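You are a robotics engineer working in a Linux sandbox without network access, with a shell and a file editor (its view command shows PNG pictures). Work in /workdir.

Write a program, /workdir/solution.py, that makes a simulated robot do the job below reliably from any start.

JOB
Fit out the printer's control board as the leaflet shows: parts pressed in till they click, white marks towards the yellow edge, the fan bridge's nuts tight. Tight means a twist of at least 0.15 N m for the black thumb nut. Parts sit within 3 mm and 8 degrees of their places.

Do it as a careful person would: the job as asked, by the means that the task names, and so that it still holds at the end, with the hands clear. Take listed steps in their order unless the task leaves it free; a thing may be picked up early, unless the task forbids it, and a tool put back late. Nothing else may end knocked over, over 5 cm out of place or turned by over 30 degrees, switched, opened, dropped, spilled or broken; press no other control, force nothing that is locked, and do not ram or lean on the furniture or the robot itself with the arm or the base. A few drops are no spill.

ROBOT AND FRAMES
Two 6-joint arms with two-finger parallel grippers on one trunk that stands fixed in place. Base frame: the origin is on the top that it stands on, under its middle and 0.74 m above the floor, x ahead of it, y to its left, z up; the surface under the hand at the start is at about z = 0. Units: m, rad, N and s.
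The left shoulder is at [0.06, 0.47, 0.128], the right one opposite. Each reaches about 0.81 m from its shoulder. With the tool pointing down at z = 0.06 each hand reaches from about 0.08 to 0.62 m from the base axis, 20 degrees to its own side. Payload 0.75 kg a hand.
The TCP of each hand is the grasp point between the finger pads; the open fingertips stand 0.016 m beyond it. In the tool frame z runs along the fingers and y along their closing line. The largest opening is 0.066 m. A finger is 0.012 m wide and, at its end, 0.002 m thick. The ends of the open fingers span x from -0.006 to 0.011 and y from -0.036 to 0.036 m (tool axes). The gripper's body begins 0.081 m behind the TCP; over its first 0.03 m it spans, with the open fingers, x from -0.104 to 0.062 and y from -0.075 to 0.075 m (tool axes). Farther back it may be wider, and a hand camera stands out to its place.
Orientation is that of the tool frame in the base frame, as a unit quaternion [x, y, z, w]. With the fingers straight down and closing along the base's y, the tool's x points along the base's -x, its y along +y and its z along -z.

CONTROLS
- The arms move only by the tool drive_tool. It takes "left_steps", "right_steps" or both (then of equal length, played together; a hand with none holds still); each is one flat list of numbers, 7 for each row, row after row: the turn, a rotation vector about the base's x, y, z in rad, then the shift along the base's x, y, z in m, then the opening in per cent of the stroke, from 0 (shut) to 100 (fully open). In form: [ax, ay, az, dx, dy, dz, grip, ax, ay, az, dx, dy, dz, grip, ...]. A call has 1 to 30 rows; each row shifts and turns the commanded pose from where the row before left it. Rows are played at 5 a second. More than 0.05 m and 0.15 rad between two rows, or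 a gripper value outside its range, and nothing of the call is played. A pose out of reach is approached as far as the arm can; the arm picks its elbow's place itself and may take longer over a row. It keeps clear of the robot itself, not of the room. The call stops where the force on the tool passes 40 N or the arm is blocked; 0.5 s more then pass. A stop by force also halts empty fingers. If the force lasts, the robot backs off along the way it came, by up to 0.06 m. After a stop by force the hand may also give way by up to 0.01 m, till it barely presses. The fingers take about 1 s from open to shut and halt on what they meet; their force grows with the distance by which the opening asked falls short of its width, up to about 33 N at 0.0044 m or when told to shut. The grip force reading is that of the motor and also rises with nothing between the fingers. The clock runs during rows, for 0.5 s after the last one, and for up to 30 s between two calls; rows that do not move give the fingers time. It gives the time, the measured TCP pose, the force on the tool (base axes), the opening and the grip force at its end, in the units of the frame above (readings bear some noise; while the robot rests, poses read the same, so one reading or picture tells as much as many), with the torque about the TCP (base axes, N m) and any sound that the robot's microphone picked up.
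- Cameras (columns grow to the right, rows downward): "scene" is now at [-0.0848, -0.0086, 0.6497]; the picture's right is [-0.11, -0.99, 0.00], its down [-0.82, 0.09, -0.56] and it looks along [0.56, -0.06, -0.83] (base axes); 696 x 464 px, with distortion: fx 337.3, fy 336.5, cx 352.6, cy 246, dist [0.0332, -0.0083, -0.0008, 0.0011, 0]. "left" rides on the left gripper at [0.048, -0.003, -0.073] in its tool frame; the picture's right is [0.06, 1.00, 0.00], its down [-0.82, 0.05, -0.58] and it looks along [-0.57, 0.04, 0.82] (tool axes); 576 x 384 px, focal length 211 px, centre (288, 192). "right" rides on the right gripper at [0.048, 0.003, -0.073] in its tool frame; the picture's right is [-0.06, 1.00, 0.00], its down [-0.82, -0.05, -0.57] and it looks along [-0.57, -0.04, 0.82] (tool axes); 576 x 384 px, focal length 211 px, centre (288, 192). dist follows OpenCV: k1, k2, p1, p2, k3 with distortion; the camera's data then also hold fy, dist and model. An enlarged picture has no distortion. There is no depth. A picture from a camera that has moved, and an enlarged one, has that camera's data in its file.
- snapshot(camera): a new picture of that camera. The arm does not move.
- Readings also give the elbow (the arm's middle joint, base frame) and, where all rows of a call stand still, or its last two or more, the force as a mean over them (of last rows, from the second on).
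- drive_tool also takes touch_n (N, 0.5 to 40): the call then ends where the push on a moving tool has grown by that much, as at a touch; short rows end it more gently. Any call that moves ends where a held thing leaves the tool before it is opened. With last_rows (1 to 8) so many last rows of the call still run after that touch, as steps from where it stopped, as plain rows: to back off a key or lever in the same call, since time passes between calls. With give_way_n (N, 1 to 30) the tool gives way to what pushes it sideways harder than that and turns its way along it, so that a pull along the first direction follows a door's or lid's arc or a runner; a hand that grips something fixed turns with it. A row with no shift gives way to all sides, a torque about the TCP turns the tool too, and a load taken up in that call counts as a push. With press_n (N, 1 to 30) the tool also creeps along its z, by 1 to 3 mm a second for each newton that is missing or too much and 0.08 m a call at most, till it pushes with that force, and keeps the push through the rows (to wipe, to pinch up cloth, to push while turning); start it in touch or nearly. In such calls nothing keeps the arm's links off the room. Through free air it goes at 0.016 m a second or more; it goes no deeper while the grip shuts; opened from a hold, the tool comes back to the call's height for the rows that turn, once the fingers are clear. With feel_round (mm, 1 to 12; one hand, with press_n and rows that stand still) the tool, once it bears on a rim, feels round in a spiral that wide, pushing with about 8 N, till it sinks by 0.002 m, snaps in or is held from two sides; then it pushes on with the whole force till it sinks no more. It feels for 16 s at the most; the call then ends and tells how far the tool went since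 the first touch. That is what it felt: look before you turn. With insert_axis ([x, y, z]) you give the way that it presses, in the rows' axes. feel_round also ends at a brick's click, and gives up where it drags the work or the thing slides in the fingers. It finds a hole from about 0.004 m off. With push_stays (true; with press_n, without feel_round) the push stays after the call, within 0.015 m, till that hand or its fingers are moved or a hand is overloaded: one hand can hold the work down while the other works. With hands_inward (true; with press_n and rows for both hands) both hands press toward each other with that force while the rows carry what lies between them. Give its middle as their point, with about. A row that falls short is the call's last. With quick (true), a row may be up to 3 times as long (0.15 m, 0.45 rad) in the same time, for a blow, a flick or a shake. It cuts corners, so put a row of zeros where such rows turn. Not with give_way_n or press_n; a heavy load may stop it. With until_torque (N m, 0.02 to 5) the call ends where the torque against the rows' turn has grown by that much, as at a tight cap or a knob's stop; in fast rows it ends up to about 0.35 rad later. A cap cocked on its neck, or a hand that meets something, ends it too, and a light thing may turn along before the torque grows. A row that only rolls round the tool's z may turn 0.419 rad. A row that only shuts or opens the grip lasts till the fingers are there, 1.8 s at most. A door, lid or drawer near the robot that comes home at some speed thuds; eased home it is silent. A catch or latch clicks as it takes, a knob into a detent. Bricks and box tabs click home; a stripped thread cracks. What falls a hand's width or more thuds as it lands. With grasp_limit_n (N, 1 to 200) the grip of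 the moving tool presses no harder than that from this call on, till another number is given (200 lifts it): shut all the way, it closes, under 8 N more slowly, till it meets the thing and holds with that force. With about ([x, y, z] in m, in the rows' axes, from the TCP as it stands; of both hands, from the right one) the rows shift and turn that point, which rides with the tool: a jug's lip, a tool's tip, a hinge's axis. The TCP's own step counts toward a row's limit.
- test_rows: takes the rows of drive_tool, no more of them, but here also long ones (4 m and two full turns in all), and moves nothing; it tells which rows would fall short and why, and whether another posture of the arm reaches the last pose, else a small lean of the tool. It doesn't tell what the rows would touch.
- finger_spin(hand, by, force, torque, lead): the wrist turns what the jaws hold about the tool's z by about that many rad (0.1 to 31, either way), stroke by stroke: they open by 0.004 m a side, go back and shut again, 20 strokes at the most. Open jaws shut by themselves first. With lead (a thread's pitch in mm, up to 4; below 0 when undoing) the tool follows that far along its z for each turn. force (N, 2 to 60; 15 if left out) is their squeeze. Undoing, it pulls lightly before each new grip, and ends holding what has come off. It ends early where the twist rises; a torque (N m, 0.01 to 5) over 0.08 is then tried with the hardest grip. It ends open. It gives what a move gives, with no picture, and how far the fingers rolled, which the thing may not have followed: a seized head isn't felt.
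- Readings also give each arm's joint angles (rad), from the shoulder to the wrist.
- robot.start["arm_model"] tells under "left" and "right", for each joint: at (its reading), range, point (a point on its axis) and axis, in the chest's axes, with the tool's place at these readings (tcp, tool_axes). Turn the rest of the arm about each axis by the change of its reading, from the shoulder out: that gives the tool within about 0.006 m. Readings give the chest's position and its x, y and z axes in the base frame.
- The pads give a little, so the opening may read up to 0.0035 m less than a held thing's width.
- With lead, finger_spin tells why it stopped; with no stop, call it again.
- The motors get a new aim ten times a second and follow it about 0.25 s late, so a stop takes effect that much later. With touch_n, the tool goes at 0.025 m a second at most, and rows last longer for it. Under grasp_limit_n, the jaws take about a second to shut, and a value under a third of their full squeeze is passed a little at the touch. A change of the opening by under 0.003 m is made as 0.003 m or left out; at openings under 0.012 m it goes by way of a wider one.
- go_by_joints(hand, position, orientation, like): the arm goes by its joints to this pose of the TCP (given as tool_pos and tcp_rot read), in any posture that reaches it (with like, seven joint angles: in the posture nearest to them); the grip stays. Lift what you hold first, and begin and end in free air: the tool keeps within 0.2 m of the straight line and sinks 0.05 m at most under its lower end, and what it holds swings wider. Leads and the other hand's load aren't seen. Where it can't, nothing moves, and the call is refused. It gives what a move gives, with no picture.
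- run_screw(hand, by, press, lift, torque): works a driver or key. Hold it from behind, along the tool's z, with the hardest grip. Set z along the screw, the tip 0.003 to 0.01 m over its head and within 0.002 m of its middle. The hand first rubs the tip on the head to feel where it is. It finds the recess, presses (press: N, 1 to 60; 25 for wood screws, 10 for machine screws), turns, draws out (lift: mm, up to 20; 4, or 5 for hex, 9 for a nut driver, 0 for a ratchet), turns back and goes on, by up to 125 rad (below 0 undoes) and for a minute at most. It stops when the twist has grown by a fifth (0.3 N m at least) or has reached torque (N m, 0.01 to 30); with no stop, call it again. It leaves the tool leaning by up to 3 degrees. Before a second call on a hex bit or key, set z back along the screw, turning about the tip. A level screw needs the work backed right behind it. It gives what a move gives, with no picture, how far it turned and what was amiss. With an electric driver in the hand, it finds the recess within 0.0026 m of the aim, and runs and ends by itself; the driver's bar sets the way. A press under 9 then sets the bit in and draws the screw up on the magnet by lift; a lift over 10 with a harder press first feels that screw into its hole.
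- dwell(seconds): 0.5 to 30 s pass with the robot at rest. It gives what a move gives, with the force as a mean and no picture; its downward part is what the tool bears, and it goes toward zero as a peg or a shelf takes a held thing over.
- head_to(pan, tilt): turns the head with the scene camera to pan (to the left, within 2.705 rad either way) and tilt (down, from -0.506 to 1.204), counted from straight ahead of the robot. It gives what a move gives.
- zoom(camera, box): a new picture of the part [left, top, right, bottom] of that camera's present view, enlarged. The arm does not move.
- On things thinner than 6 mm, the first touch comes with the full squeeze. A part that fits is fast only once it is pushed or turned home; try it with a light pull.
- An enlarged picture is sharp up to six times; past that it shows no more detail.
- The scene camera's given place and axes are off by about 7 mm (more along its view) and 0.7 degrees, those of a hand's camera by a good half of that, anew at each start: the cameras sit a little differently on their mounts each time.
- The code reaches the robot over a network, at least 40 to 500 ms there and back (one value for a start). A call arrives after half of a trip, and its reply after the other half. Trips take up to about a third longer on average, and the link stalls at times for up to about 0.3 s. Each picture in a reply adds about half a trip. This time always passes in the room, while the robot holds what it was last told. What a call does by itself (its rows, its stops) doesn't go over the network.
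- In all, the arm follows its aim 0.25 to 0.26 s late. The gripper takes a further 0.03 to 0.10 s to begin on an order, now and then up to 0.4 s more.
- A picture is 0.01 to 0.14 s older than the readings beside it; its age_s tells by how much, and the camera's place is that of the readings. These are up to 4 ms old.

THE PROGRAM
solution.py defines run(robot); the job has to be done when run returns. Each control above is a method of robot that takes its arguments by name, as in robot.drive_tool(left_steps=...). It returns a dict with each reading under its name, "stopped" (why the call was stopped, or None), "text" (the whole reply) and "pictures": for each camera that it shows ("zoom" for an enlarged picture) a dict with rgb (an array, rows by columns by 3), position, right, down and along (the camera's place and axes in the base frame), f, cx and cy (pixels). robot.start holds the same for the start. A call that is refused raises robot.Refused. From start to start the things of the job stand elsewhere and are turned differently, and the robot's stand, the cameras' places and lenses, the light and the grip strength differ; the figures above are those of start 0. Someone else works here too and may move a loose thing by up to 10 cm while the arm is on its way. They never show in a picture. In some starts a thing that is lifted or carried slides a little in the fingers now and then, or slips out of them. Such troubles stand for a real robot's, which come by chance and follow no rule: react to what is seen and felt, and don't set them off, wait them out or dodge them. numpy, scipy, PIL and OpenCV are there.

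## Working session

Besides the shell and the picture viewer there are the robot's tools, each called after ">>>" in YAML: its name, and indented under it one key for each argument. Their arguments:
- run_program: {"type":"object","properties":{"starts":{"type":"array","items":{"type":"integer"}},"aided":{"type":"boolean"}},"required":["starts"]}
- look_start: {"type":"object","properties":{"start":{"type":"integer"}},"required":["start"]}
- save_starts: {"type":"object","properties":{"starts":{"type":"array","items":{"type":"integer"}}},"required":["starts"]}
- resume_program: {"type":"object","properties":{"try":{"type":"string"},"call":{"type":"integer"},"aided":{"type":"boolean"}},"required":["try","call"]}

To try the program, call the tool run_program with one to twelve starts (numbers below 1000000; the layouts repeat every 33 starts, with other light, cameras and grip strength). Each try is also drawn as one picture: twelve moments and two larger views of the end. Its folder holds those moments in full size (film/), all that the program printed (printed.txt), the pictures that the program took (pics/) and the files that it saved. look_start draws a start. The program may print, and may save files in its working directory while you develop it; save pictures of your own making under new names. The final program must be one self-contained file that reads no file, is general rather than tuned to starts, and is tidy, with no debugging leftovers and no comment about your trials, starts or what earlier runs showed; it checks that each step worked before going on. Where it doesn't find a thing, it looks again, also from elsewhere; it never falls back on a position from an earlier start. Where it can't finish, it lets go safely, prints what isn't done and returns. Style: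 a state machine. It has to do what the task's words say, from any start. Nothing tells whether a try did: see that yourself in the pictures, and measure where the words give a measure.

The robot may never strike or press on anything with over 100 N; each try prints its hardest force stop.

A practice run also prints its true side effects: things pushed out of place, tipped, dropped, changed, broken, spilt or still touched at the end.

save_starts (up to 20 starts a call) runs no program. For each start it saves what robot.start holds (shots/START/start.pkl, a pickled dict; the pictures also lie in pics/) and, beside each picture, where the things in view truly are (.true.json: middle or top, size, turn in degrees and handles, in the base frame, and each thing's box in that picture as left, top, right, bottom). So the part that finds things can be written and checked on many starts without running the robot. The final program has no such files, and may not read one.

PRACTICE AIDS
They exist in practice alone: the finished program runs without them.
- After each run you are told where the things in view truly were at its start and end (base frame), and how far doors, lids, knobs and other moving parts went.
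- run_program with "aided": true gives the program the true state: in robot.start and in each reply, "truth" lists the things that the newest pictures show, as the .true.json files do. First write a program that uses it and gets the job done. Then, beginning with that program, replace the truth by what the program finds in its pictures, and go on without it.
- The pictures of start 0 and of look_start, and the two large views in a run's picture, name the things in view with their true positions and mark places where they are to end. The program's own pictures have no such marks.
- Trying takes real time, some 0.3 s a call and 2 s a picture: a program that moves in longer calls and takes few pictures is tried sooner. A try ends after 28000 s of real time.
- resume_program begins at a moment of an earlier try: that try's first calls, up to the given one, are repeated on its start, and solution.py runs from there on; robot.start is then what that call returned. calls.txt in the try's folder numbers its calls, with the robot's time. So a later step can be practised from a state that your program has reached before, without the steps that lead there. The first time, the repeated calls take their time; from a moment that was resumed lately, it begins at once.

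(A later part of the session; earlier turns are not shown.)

View /workdir/v/b.png

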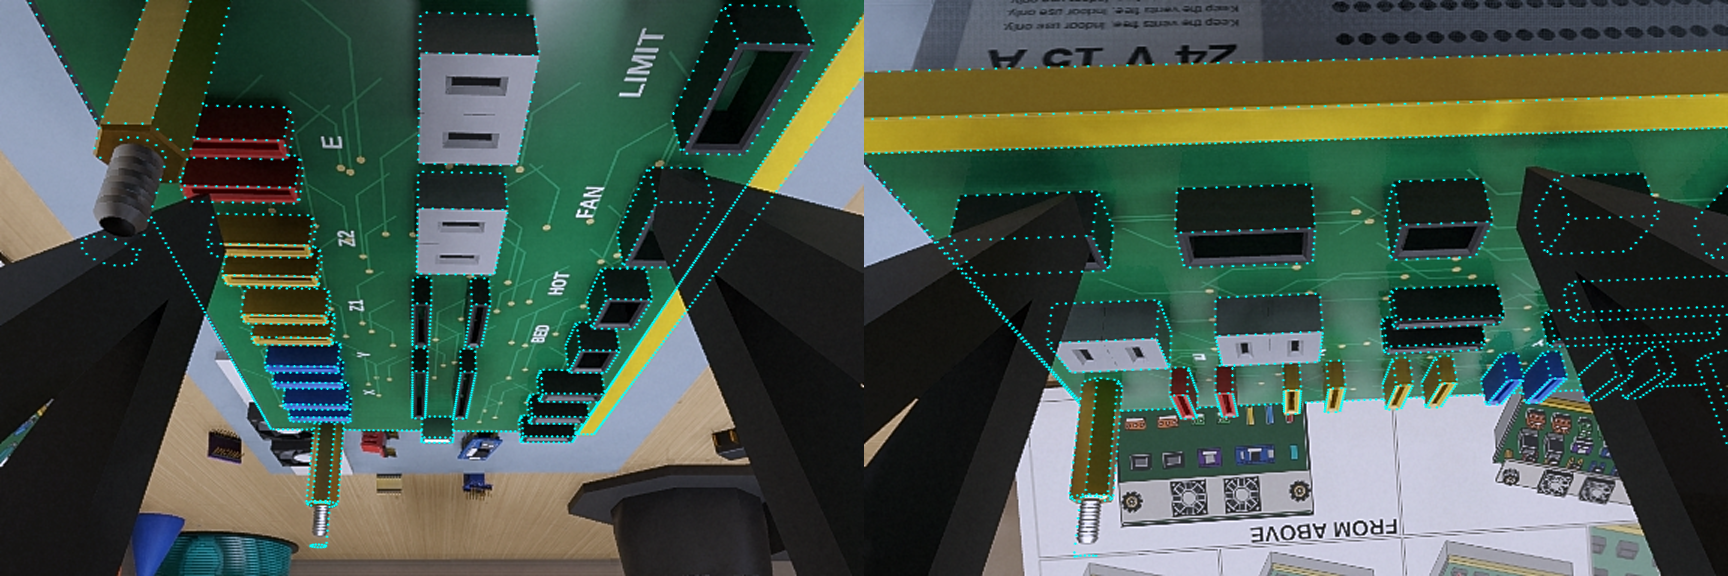

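```bash
cd /workdir; ls; wc -l src/* dev/*
```

```text
dev
pics
runs
shots
solution.py
src
start0
v
    101 src/10_geometry.py
    137 src/20_shapes.py
    359 src/30_vision.py
      0 dev/__pycache__
     31 dev/basic.py
    134 dev/core0.py
     40 dev/fitboard.py
     11 dev/fitboard2.py
     19 dev/fitboard3.py
      9 dev/fitboard4.py
     23 dev/fitparts.py
    123 dev/models.py
     13 dev/mont.py
   1000 totalwc: dev/__pycache__: Is a directory
```

```bash
cd /workdir; cat src/10_geometry.py src/20_shapes.py src/30_vision.py
```

```text
"""Fits out the printer's control board as its leaflet shows.

Every part is found in the pictures by matching a solid model of it, picked up as it lies, passed
from hand to hand till it is held from its top, steered over its socket by the hand's camera and
pressed home. Lengths are in mm, angles in rad; a pose is a 4 x 4 matrix.
"""
import itertools
import os
from dataclasses import dataclass, field

os.environ.setdefault("OPENBLAS_NUM_THREADS", "1")

import cv2
import numpy as np
from scipy.spatial import ConvexHull
from scipy.spatial.transform import Rotation

cv2.setNumThreads(1)
RANDOM = np.random.default_rng(0)
X, Y, Z = np.eye(3)
DEG = np.pi / 180


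# ---------------------------------------------------------------------------------------------
# Geometry
# ---------------------------------------------------------------------------------------------

def turn(vector):
    """Rotation matrix of a rotation vector."""
    return cv2.Rodrigues(np.asarray(vector, float))[0]


def turn_vector(R):
    """Rotation vector of a rotation matrix."""
    return Rotation.from_matrix(R).as_rotvec()


def angle_between(A, B):
    """Angle between the orientations of two poses."""
    return float(np.arccos(np.clip((np.sum(A[:3, :3] * B[:3, :3]) - 1) / 2, -1, 1)))


def pose(R=None, at=(0, 0, 0)):
    T = np.eye(4)
    if R is not None:
        T[:3, :3] = R
    T[:3, 3] = at
    return T


def shift(by):
    return pose(None, by)


def inverse(T):
    return pose(T[:3, :3].T, -T[:3, :3].T @ T[:3, 3])


def carry(T, points):
    """The points, moved by the pose."""
    return np.asarray(points, float) @ T[:3, :3].T + T[:3, 3]


def nudge(step, pivot):
    """Pose that turns by step[:3] about the pivot and shifts by step[3:]."""
    R = turn(step[:3])
    return pose(R, pivot - R @ pivot + step[3:])


def gap(A, B, point=(0, 0, 0)):
    """Turn and shift that take pose A to pose B, the shift taken at a point that rides on them."""
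    return np.r_[turn_vector(B[:3, :3] @ A[:3, :3].T), carry(B, point) - carry(A, point)]


def unit(v):
    v = np.asarray(v, float)
    return v / (np.linalg.norm(v, axis=-1, keepdims=True) + 1e-12)


def norm(v):
    return float(np.linalg.norm(v))


def frame(z, y):
    """Orientation with this z axis, and its y axis as near to y as can be."""
    z = unit(z)
    x = unit(np.cross(y, z))
    return np.c_[x, np.cross(z, x), z]


def facing(z):
    """Some orientation with this z axis."""
    return frame(z, X if abs(unit(z)[0]) < 0.8 else Y)


def align(a, b):
    """Smallest rotation that takes direction a to direction b."""
    axis = np.cross(unit(a), unit(b))
    return turn(unit(axis) * np.arctan2(norm(axis), unit(a) @ unit(b)))


# ---------------------------------------------------------------------------------------------
# Solid models
# ---------------------------------------------------------------------------------------------

# Hue in degrees, its spread, and the saturation from which the colour counts.
HUES = {"red": (0, 12, 0.36), "orange": (21, 9, 0.56), "gold": (44, 10, 0.5), "green": (130, 13, 0.36),
        "board": (146, 16, 0.33), "teal": (182, 11, 0.48), "blue": (216, 15, 0.42), "purple": (272, 22, 0.33)}
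COLOURS = list(HUES) + ["black", "white", "metal"]


def block(x, y, z, colour, rounding=0.0):
    """A box; each of x, y, z is a (from, to) pair, or a width about zero."""
    spans = [(-s / 2, s / 2) if np.isscalar(s) else s for s in (x, y, z)]
    return np.array(list(itertools.product(*spans)), float), colour, rounding


def about(middle, width):
    return middle - width / 2, middle + width / 2


def column(x, y, radius, z, colour, sides=12, phase=0.0):
    angles = phase + np.arange(sides) * 2 * np.pi / sides
    return np.array([[x + radius * np.cos(a), y + radius * np.sin(a), h] for a in angles for h in z]), colour, 0.0


@dataclass
class Sight:
    """What an eye sees of a shape: points on its edges and points on its faces."""
    edge: np.ndarray
    tangent: np.ndarray
    edge_weight: np.ndarray
    face: np.ndarray
    colour: np.ndarray
    face_area: float
    index: np.ndarray


class Shape:
    """A union of convex solids, each given as (corners, colour, radius of its edges)."""

    def __init__(self, solids, spacing=1.0):
        self.solids, self.spacing = solids, spacing
        planes, self.first, colours, samples, offset = [], [], [], [], 0
        for corners, colour, rounding in solids:
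            faces = ConvexHull(corners).equations
            faces = faces[np.unique(np.round(faces, 5), axis=0, return_index=True)[1]]
            on = np.abs(corners @ faces[:, :3].T + faces[:, 3]) < 1e-4
            for a, b in itertools.combinations(range(len(faces)), 2):
                ends = np.flatnonzero(on[:, a] & on[:, b])
                if len(ends) == 2:
                    n = int(norm(corners[ends[0]] - corners[ends[1]]) / spacing + 0.45)
                    samples += [(*(ends + offset), len(planes) + a, len(planes) + b, (k + 0.5) / n, rounding)
                                for k in range(n)]
            self.first.append(len(planes))
            planes += list(faces)
            colours += [COLOURS.index(colour)] * len(faces)
            offset += len(corners)
        samples = np.array(samples)
        self.planes, self.plane_colour = np.array(planes), np.array(colours)
        self.owner = np.repeat(np.arange(len(solids)), np.diff(self.first + [len(planes)]))
        self.corners = np.vstack([solid[0] for solid in solids])
        self.ends, self.sides = samples[:, :2].astype(int), samples[:, 2:4].astype(int)
        self.share, self.rounding = samples[:, 4:5], samples[:, 5]
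        start, end = self.corners[self.ends[:, 0]], self.corners[self.ends[:, 1]]
        self.points, self.tangents = start + self.share * (end - start), unit(end - start)
        self.hull = self.corners[ConvexHull(self.corners).vertices]
        self.low, self.high = self.hull.min(0), self.hull.max(0)
        self.middle = (self.low + self.high) / 2
        self.radius = float(np.linalg.norm(self.hull - self.middle, axis=1).max())
        self.templates = {}

    def cast(self, eye, rays):
        """For rays from the eye: how many ray lengths away they hit, and which plane (-1: none)."""
        slope = self.planes[:, :3].astype("f") @ rays.T.astype("f")
        slope[slope == 0] = 1e-9
        t = -(self.planes[:, :3] @ eye + self.planes[:, 3]).astype("f")[:, None] / slope
        entering = slope < 0
        t_in, t_out = np.where(entering, t, -np.inf), np.where(entering, np.inf, t)
        spans = list(zip(self.first, self.first[1:] + [len(self.planes)]))
        enter = np.array([t_in[a:b].max(0) for a, b in spans])
        leave = np.array([t_out[a:b].min(0) for a, b in spans])
        enter[(enter >= leave) | (enter <= 0)] = np.inf
        depth = enter.min(0)
        hit = (t_in == depth) & (self.owner[:, None] == enter.argmin(0))
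        return depth, np.where(np.isfinite(depth), hit.argmax(0), -1)

    def sight(self, eye, rays, area, wanted=None, most=700):
        """Visible edge points and, where the rays hit, face points; `wanted` filters both."""
        towards = self.points - eye
        distance = np.linalg.norm(towards, axis=1)
        towards /= distance[:, None]
        na, nb = self.planes[self.sides[:, 0], :3], self.planes[self.sides[:, 1], :3]
        front_a, front_b = (na * towards).sum(1) < 0, (nb * towards).sum(1) < 0
        outline = front_a != front_b
        length = np.sqrt(np.maximum(0, 1 - (self.tangents * towards).sum(1) ** 2))
        k = np.flatnonzero((front_a | front_b) & (outline | ((na * nb).sum(1) < 0.8)) & (length > 0.3))
        if wanted is not None:
            k = k[wanted(self.points[k])]
        thinning = max(1.0, len(k) / most)
        k = k[(np.arange(int(len(k) / thinning)) * thinning).astype(int)]
        out = (na + nb)[k]
        across = unit(np.cross(self.tangents[k], towards[k]))
        across *= np.sign((out * across).sum(1) + 1e-9)[:, None]
        probes = [(self.points[k] + side * across - eye) / distance[k, None] for side in (-0.12, 0.12)]
        depth, plane = self.cast(eye, np.vstack(probes + [rays]))
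        n = len(k)
        inner, outer, hit = plane[:n], plane[n:2 * n], plane[2 * n:] >= 0
        own = self.owner[self.sides[k, 0]]
        seen = np.minimum(depth[:n], depth[n:2 * n]) > distance[k] - 1.0
        seen &= ((inner >= 0) & (self.owner[inner] == own)) | ((outer >= 0) & (self.owner[outer] == own))
        alike = (inner >= 0) & (outer >= 0) & (self.plane_colour[inner] == self.plane_colour[outer])
        seen &= ~(alike & ((self.planes[inner, :3] * self.planes[outer, :3]).sum(1) > 0.9))
        inset = np.where(outline[k, None], (np.maximum((out * across).sum(1), 1) - 1)[:, None] * across, 0.29 * out)
        edge = self.points[k] - self.rounding[k, None] * inset
        weight = np.where(alike, 0.45, 1.0) * length[k] * self.spacing * thinning
        face, colour = eye + rays[hit] * depth[2 * n:][hit, None], self.plane_colour[plane[2 * n:][hit]]
        if wanted is not None and len(face):
            keep = wanted(face)
            face, colour = face[keep], colour[keep]
        return Sight(edge[seen], self.tangents[k][seen], weight[seen], face, colour, area, k[seen])

    def rays_from(self, eye, count):
        """A grid of about `count` rays over the shape, and the area that each stands for."""
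        R = facing(self.middle - eye)
        distance = norm(self.middle - eye)
        local = (self.hull - eye) @ R
        spread = local[:, :2] / local[:, 2:] * distance
        return ray_grid(spread.min(0), spread.max(0), distance, count, R)


def ray_grid(low, high, distance, count, R):
    """Rays through a rectangle at this distance along R's z axis, on a staggered grid."""
    k = np.arange(count) + 0.5
    grid = low + np.c_[k / count, (k * 0.6180339887) % 1] * (high - low)
    return unit(np.c_[grid, np.full(count, distance)]) @ R.T, float(np.prod(high - low)) / count


# ---------------------------------------------------------------------------------------------
# Matching models to pictures
# ---------------------------------------------------------------------------------------------

def ramp(value, middle, width):
    return np.clip((value - middle) / width + 0.5, 0, 1)


def colour_maps(rgb):
    """For each colour, how much every pixel looks like it; in `rgb`, a lit white is about 1."""
    hue, saturation, value = cv2.split(cv2.cvtColor(np.ascontiguousarray(rgb, "f") + 0.02, cv2.COLOR_RGB2HSV))
    maps = [np.exp(-0.5 * (((hue - h + 180) % 360 - 180) / spread) ** 4 / 4) * ramp(saturation, least, 0.2)
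            * ramp(value, 0.08, 0.06) for h, spread, least in HUES.values()]
    plain = 1 - ramp(saturation, 0.33, 0.2)
    dark = 1 - ramp(value, 0.4, 0.25)
    return np.array(maps + [dark * np.maximum(plain, 1 - ramp(value, 0.15, 0.1)),
                            plain * ramp(value, 0.3, 0.3), 0.5 + 0.2 * plain], "f")


class Picture:
    """A pinhole picture, balanced to white, with the pose of its camera in the base frame."""

    def __init__(self, rgb, focal, centre, camera):
        self.rgb, self.focal, self.centre, self.camera = rgb, float(focal), np.array(centre, float), camera
        self.size = np.array(rgb.shape[1::-1])
        self._tone = None

    @classmethod
    def of(cls, shot, white):
        u, _, vt = np.linalg.svd(np.c_[shot["right"], shot["down"], shot["along"]])
        rgb = shot["rgb"]
        if "dist" in shot:
            lens = np.array([[shot["f"], 0, shot["cx"]], [0, shot["fy"], shot["cy"]], [0, 0, 1.0]])
            pinhole = lens.copy()
            pinhole[1, 1] = shot["f"]
            rgb = cv2.undistort(rgb, lens, np.array(shot["dist"], float), None, pinhole)
        return cls(rgb.astype("f") / np.asarray(white, "f"), shot["f"], (shot["cx"] - 0.5, shot["cy"] - 0.5),
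                   pose(u @ vt, 1000 * np.array(shot["position"])))

    @property
    def tone(self):
        """The picture with its shadows lifted, for finding edges."""
        if self._tone is None:
            self._tone = cv2.GaussianBlur(np.sqrt(self.rgb + 0.02) * 230, (0, 0), 0.8)
        return self._tone

    def project(self, points):
        """Pixels of points in the camera's frame."""
        return self.focal * points[..., :2] / np.maximum(points[..., 2:], 1.0) + self.centre

    def ray(self, pixel):
        pixel = np.asarray(pixel, float)
        return unit(np.concatenate([(pixel - self.centre) / self.focal, np.ones(pixel.shape[:-1] + (1,))], -1))

    def shows(self, points, margin=3):
        pixel = self.project(points)
        return (points[..., 2] > 15) & np.all((pixel >= margin) & (pixel <= self.size - 1 - margin), axis=-1)

    def scaled(self, factor):
        size = np.maximum(8, np.round(self.size * factor)).astype(int)
        factor = size[0] / self.size[0]
        rgb = cv2.resize(self.rgb, None, fx=factor, fy=factor, interpolation=cv2.INTER_AREA)
        return Picture(rgb, self.focal * factor, (self.centre + 0.5) * factor - 0.5, self.camera)

    def window(self, target, half_width, scale):
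        """A square picture that looks straight at a point of the camera's frame, `scale` pixels to the mm."""
        focal, half = scale * norm(target), int(half_width * scale)
        source = self.scaled(1.5 * focal / self.focal) if focal < 0.6 * self.focal else self
        R = align(Z, target)
        lens = [np.array([[f, 0, c[0]], [0, f, c[1]], [0, 0, 1.0]])
                for f, c in ((source.focal, source.centre), (focal, (half, half)))]
        rgb = cv2.warpPerspective(source.rgb, lens[0] @ R @ np.linalg.inv(lens[1]), (2 * half + 1,) * 2,
                                  flags=cv2.INTER_LINEAR | cv2.WARP_INVERSE_MAP, borderMode=cv2.BORDER_REPLICATE)
        return Picture(rgb, focal, (half, half), self.camera @ pose(R)), pose(R)


class Cues:
    """Maps that score a model's face points by their colour and its edge points by their direction."""
    BINS = 12

    def __init__(self, picture, surroundings=True):
        self.picture = picture
        likeness = colour_maps(picture.rgb)
        telling = 1.0
        if surroundings:
            cell = np.clip(np.sqrt(picture.rgb) * 17, 0, 19).astype(int) @ np.array([400, 20, 1])
            rim = np.ones(cell.shape, bool)
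            rim[len(rim) // 7:-(len(rim) // 7), len(rim) // 7:-(len(rim) // 7)] = False
            telling = 1 / (1 + 150 * np.bincount(cell[rim], minlength=8000)[cell] / rim.sum())
        colour = likeness * telling - 0.7 * (1 - likeness)
        colour[COLOURS.index("metal")] = likeness[COLOURS.index("metal")] - 0.6
        tone = np.sqrt(picture.rgb + 0.02) * 230
        gx, gy = cv2.Sobel(tone, -1, 1, 0) / 8, cv2.Sobel(tone, -1, 0, 1) / 8
        xx, xy, yy = (np.einsum("ijk,ijk->ij", a, b) for a, b in ((gx, gx), (gx, gy), (gy, gy)))
        total = xx + yy + 1e-6
        strength = total / (total + 40)
        edges = []
        for a in np.arange(self.BINS) * np.pi / self.BINS:
            s, c = np.float32(np.sin(a)), np.float32(np.cos(a))
            share = (xx * s * s - 2 * xy * s * c + yy * c * c) / total
            share *= share
            edges.append(strength * share * share - 0.22)
        self.sharp = np.concatenate([colour, edges]).astype("f")
        self._blurred = {}

    def maps(self, blur):
        if blur not in self._blurred:
            maps = np.array([cv2.GaussianBlur(m, (0, 0), blur) for m in self.sharp])
            maps[len(COLOURS):] = (maps[len(COLOURS):] + 0.22) * np.sqrt(max(1.0, blur)) - 0.22
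            maps[:, [0, -1]], maps[:, :, [0, -1]] = 0, 0
            self._blurred[blur] = maps
        return self._blurred[blur]

    def layers(self, colours, directions):
        """Map index of face points with these colours, then of edge points with these directions."""
        bins = np.round(directions * self.BINS / np.pi).astype(int) % self.BINS + len(COLOURS)
        return np.concatenate([np.broadcast_to(colours, bins.shape[:-1] + colours.shape[-1:]), bins], -1)

    def lookup(self, blur, layers, u, v):
        maps = self.maps(blur)
        _, rows, columns = maps.shape
        u, v = np.clip(u + 0.5, 0, columns - 1).astype(np.int32), np.clip(v + 0.5, 0, rows - 1).astype(np.int32)
        return maps.ravel().take((layers * (rows * columns)).astype(np.int32) + v * columns + u)

    def scorer(self, T, sight):
        """A function that scores small moves (turns about a pivot, shifts) of the model at pose T."""
        picture = self.picture
        edge = carry(T, sight.edge)
        along = picture.project(edge + sight.tangent @ T[:3, :3].T) - picture.project(edge)
        layers = self.layers(sight.colour, np.arctan2(along[:, 1], along[:, 0]))
        points = np.vstack([carry(T, sight.face), edge])
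        weight = np.r_[np.full(len(sight.face), sight.face_area), EDGE_WORTH * sight.edge_weight].astype("f")

        def score(steps, pivot, blur):
            R = Rotation.from_rotvec(steps[:, :3]).as_matrix().astype("f")
            moved = R @ (points - pivot).T.astype("f") + (pivot + steps[:, 3:]).astype("f")[:, :, None]
            scale = np.float32(picture.focal) / np.maximum(moved[:, 2], 1)
            u, v = (moved[:, k] * scale + np.float32(picture.centre[k]) for k in (0, 1))
            return self.lookup(blur, layers, u, v) @ weight / weight.sum(), float(weight.sum())

        return score


EDGE_WORTH = 4.0  # mm2 of matching face that one mm of matching edge is worth


@dataclass
class Fit:
    """A model's pose in a camera's frame, with the evidence for it."""
    pose: np.ndarray
    edges: float = 0.0      # share of its visible edges that the picture has
    colour: float = 0.0     # share of its visible faces that have their colour
    score: float = 0.0      # evidence in all, to rank poses of one model in one picture
    seen: float = 0.0       # mm of visible edge
    information: np.ndarray = None


class Matcher:
    """Fits one shape to one picture. `hidden` are (shape, pose in the camera's frame) that may cover it."""

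    def __init__(self, picture, shape, near, hidden=(), margin=10.0):
        self.picture, self.shape, self.hidden = picture, shape, hidden
        self.large = shape.radius > 60
        if self.large:
            self.coarse, self.to_coarse = picture.scaled(min(1.0, 260 / picture.size[0])), np.eye(4)
        else:
            self.coarse, from_coarse = picture.window(near, shape.radius + margin, 2.0)
            self.to_coarse = inverse(from_coarse)
        self.cues = Cues(self.coarse, surroundings=not self.large)

    def sight(self, T, faces, edges):
        eye = inverse(T)[:3, 3]

        def wanted(points):
            points = carry(T, points)
            keep = self.picture.shows(points)
            for shape, place in self.hidden:
                k = np.flatnonzero(keep & shape_may_cover(shape, place, points))
                if len(k):
                    keep[k] = shape.cast(inverse(place)[:3, 3], points[k] @ place[:3, :3])[0] > 0.995
            return keep

        if self.large:
            half = self.picture.size / 2
            distance = norm(carry(T, self.shape.middle))
            low, high = [(self.picture.size * s - self.picture.centre) / self.picture.focal * distance for s in (0, 1)]
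            corners = carry(T, self.shape.hull)
            if corners[:, 2].min() > 15:
                spread = corners[:, :2] / corners[:, 2:] * distance
                low, high = np.maximum(low, spread.min(0)), np.minimum(high, spread.max(0))
            rays, area = ray_grid(low, np.maximum(high, low + 1), distance, 2 * faces, T[:3, :3].T)
        else:
            rays, area = self.shape.rays_from(eye, faces)
        return self.shape.sight(eye, rays, area, wanted, edges)

    def search(self, T, pivot, spread, rounds=(2.0, 2.0, 1.2, 1.2, 0.7), count=150):
        """Seeks the best pose near T. `spread` is the doubt in turn about the pivot and in shift."""
        sight = self.sight(T, 260, 320)
        if len(sight.edge) < 8:
            return T
        start = self.to_coarse @ T
        score, centre = self.cues.scorer(start, sight), carry(start, pivot)
        R = start[:3, :3]
        root = np.kron(np.eye(2), R) @ spread
        pixel = norm(centre) / self.coarse.focal
        reach = np.sqrt((root[3:5] ** 2).sum(1)).max()
        mean, scatter = np.zeros(6), np.eye(6)
        if reach > 2 * pixel:
            line = np.linspace(-2.5, 2.5, int(np.clip(5 * reach / (2 * pixel), 5, 31)) | 1)
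            across = np.linalg.svd(root[3:5])[2][:2]
            tries = np.array(list(itertools.product(line, line))) @ across
            mean = tries[np.argmax(score(tries @ root.T, centre, rounds[0])[0] - 0.004 * (tries ** 2).sum(1))]
            scatter -= across.T @ across * (1 - min(1.0, 2.5 * pixel / reach))
        for blur in rounds:
            tries = mean + RANDOM.normal(size=(count, 6)) @ scatter.T
            tries[0] = mean
            order = np.argsort(0.002 * (tries ** 2).sum(1) - score(tries @ root.T, centre, blur)[0])
            best, weight = tries[order[:count // 10]], np.linspace(2, 0.2, count // 10)
            drift = best - mean
            mean = weight @ best / weight.sum()
            scatter = np.linalg.cholesky(0.75 * (drift.T * weight) @ drift / weight.sum() + 0.2 * scatter @ scatter.T
                                         + 1e-6 * np.eye(6))
        return inverse(self.to_coarse) @ nudge(root @ mean, centre) @ start

    def edge_offsets(self, T, sight, reach):
        """Seeks each edge point's edge across its direction: the normals, offsets in pixels and contrasts."""
        picture, points = self.picture, carry(T, sight.edge)
        pixel = picture.project(points)
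        along = unit(picture.project(points + 0.1 * sight.tangent @ T[:3, :3].T) - pixel)
        normal = np.c_[-along[:, 1], along[:, 0]]
        step = max(0.6, reach / 9)
        offsets = np.arange(-int(reach / step) - 2, int(reach / step) + 3) * step
        line = (pixel[:, None] + offsets[None, :, None] * normal[:, None]).astype("f")
        stride = max(1.3, 0.25 * picture.focal / points[:, 2].mean())
        profiles = [cv2.remap(picture.tone, line + (s * stride * along[:, None]).astype("f"), None, cv2.INTER_LINEAR,
                              borderMode=cv2.BORDER_REPLICATE) for s in (-1, 0, 1)]
        mean = sum(profiles) / 3
        rise, aslant = (mean[:, 2:] - mean[:, :-2]) / (2 * step), (profiles[2] - profiles[0])[:, 1:-1] / (2 * stride)
        contrast = np.sqrt(np.einsum("ijk,ijk->ij", rise, rise))
        clean = contrast - 1.5 * np.sqrt(np.einsum("ijk,ijk->ij", aslant, aslant))
        offsets = offsets[1:-1]
        peak = (contrast[:, 1:-1] >= contrast[:, :-2]) & (contrast[:, 1:-1] >= contrast[:, 2:])
        merit = peak * np.sqrt(np.clip(clean[:, 1:-1], 0, 25)) * np.exp(-(offsets[1:-1] / reach) ** 2)
        row, k = np.arange(len(pixel)), merit.argmax(1) + 1
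        a, b, c = contrast[row, k - 1], contrast[row, k], contrast[row, k + 1]
        offset = offsets[k] + step * np.clip(0.5 * (a - c) / (a - 2 * b + c - 1e-6), -0.5, 0.5)
        return normal, offset, np.where(merit.max(1) > 0, clean[row, k], 0) * picture.shows(points)

    def jacobian(self, T, points, normal, pivot):
        """Pixels that edge points move along their normals per turn about the pivot and shift, in model axes."""
        seen = carry(T, points)
        depth = seen[:, 2:]
        pull = self.picture.focal * np.c_[normal / depth, -(normal * seen[:, :2]).sum(1)[:, None] / depth ** 2]
        pull = pull @ T[:3, :3]
        return np.c_[np.cross(points - pivot, pull), pull]

    def refine(self, T, pivot, spread, prior=None, reaches=(1.2, 0.7, 0.4), most=700):
        """Draws the model's edges onto the picture's. `reaches` are in mm; the pose `prior` holds it lightly."""
        prior = T if prior is None else prior
        hold = np.linalg.inv(spread @ spread.T)
        scale = self.picture.focal / norm(carry(T, pivot))
        sight = None
        for n, reach in enumerate(reaches):
            if n % 2 == 0:
                sight = self.sight(T, 300 if n >= len(reaches) - 2 else 1, most)
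            if len(sight.edge) < 8:
                return Fit(T, information=np.zeros((6, 6)))
            reach = max(reach * scale, 1.5 + reach * 1.5)
            for _ in range(2):
                normal, offset, contrast = self.edge_offsets(T, sight, reach)
                J = self.jacobian(T, sight.edge, normal, pivot)
                found = np.clip((contrast - 0.7) / 2.5, 0, 1)
                trust = found * sight.edge_weight / (3 * max(1.0, 0.12 * scale) ** 2)
                back, step = gap(np.eye(4), inverse(T) @ prior, pivot), np.zeros(6)
                for width in (0.6, 0.35, 0.22, 0.22):
                    weight = trust / (1 + ((offset - J @ step) / (width * reach)) ** 2) ** 2
                    information = (J.T * weight) @ J
                    step = np.linalg.solve(information + hold, (J.T * weight) @ offset + hold @ back)
                T = T @ nudge(step, pivot)
        match = found * np.exp(-0.5 * ((offset - J @ step) / max(0.7, 0.14 * scale)) ** 2)
        pixel = self.coarse.project(carry(self.to_coarse @ T, sight.face))
        colour = self.cues.lookup(0.7, sight.colour, pixel[:, 0], pixel[:, 1])
        length = sight.edge_weight.sum()
        return Fit(T, float(match @ sight.edge_weight / length), float(np.mean(colour > -0.2)) if len(colour) else 0.0,
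                   float(colour.sum() * sight.face_area + EDGE_WORTH * (match - 0.35) @ sight.edge_weight),
                   float(length), information)

    def track(self, T, spread, pivot=None, tries=3, enough=0.7):
        """The best fit near the expected pose T."""
        pivot = self.shape.middle if pivot is None else pivot
        fits = [self.refine(T, pivot, spread)]
        for _ in range(tries):
            if len(fits) > 1 and max(fits, key=lambda fit: fit.score).edges > enough:
                break
            fits.append(self.refine(self.search(T, pivot, spread), pivot, spread, T))
        return max(fits, key=lambda fit: fit.score)

    def templates(self, distance):
        """The shape as seen from all round: per view its orientation, flat points, colours, directions, weights."""
        key = 170.0 if distance < 350 else 750.0
        if key not in self.shape.templates:
            views = []
            for k in np.arange(110) + 0.5:
                height, bearing = 1 - k / 55, k * 2.399963
                flat = np.sqrt(1 - height ** 2)
                R = facing([flat * np.cos(bearing), flat * np.sin(bearing), height]).T
                eye = self.shape.middle - key * R[2]
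                sight = self.shape.sight(eye, *self.shape.rays_from(eye, 70), most=150)
                local = (np.vstack([sight.face, sight.edge]) - eye) @ R.T
                along = sight.tangent @ R.T
                weight = np.r_[np.full(len(sight.face), sight.face_area), EDGE_WORTH * sight.edge_weight]
                views.append((R, (key * (local[:, 0] + 1j * local[:, 1]) / local[:, 2]).astype("F"), sight.colour,
                              np.arctan2(along[:, 1], along[:, 0]), weight.astype("f")))
            self.shape.templates[key] = views
        return self.shape.templates[key]

    def recognise(self, symmetry, slack=2.0, keep=10):
        """Fits the shape, in any orientation, to what lies in the middle of the window. The best come first."""
        distance = self.coarse.focal / 2.0
        rolls = np.arange(24) * np.pi / 12
        line = np.arange(-slack, slack + 0.1, 2.0)
        shifts = (line[:, None] + 1j * line).ravel().astype("F")
        guesses = []
        for R, flat, colours, directions, weight in self.templates(distance):
            body = colours == np.bincount(colours).argmax()
            offset = flat[:len(colours)][body].mean()
            spots = 2.0 * (np.exp(1j * rolls).astype("F")[:, None, None] * (flat - offset) + shifts[:, None])
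            layers = self.cues.layers(colours, directions + rolls[:, None])[:, None]
            half = np.float32(self.coarse.centre[0])
            scores = self.cues.lookup(2.0, layers, spots.real + half, spots.imag + half) @ weight
            for k in np.argsort(-scores.max(1))[:3]:
                at = shifts[scores[k].argmax()] - np.exp(1j * rolls[k]) * offset
                guesses.append((scores[k].max(), turn(rolls[k] * Z) @ R, [at.real, at.imag, distance]))
        chosen = []
        for _, R, at in sorted(guesses, key=lambda guess: -guess[0]):
            T = inverse(self.to_coarse) @ pose(R, at) @ shift(-self.shape.middle)
            if all(angle_between(T @ S, other) > 28 * DEG for other in chosen for S in symmetry):
                chosen.append(T)
                if len(chosen) == keep:
                    break
        return chosen


def shape_may_cover(shape, place, points):
    """Whether the rays to these points of the camera's frame pass the shape's bounding sphere."""
    middle = carry(place, shape.middle)
    rays = unit(points)
    return np.linalg.norm(middle - (rays @ middle)[:, None] * rays, axis=1) < shape.radius


def doubt(angle, distance, T=None, depth=None):
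    """Spread of a pose in model axes; with `depth`, that is the doubt along the camera's line of sight."""
    spread = np.diag([angle] * 3 + [distance] * 3).astype(float)
    if depth is not None:
        ray = unit(inverse(T)[:3, 3])
        spread[3:, 3:] += (depth - distance) * np.outer(ray, ray)
    return spread
```

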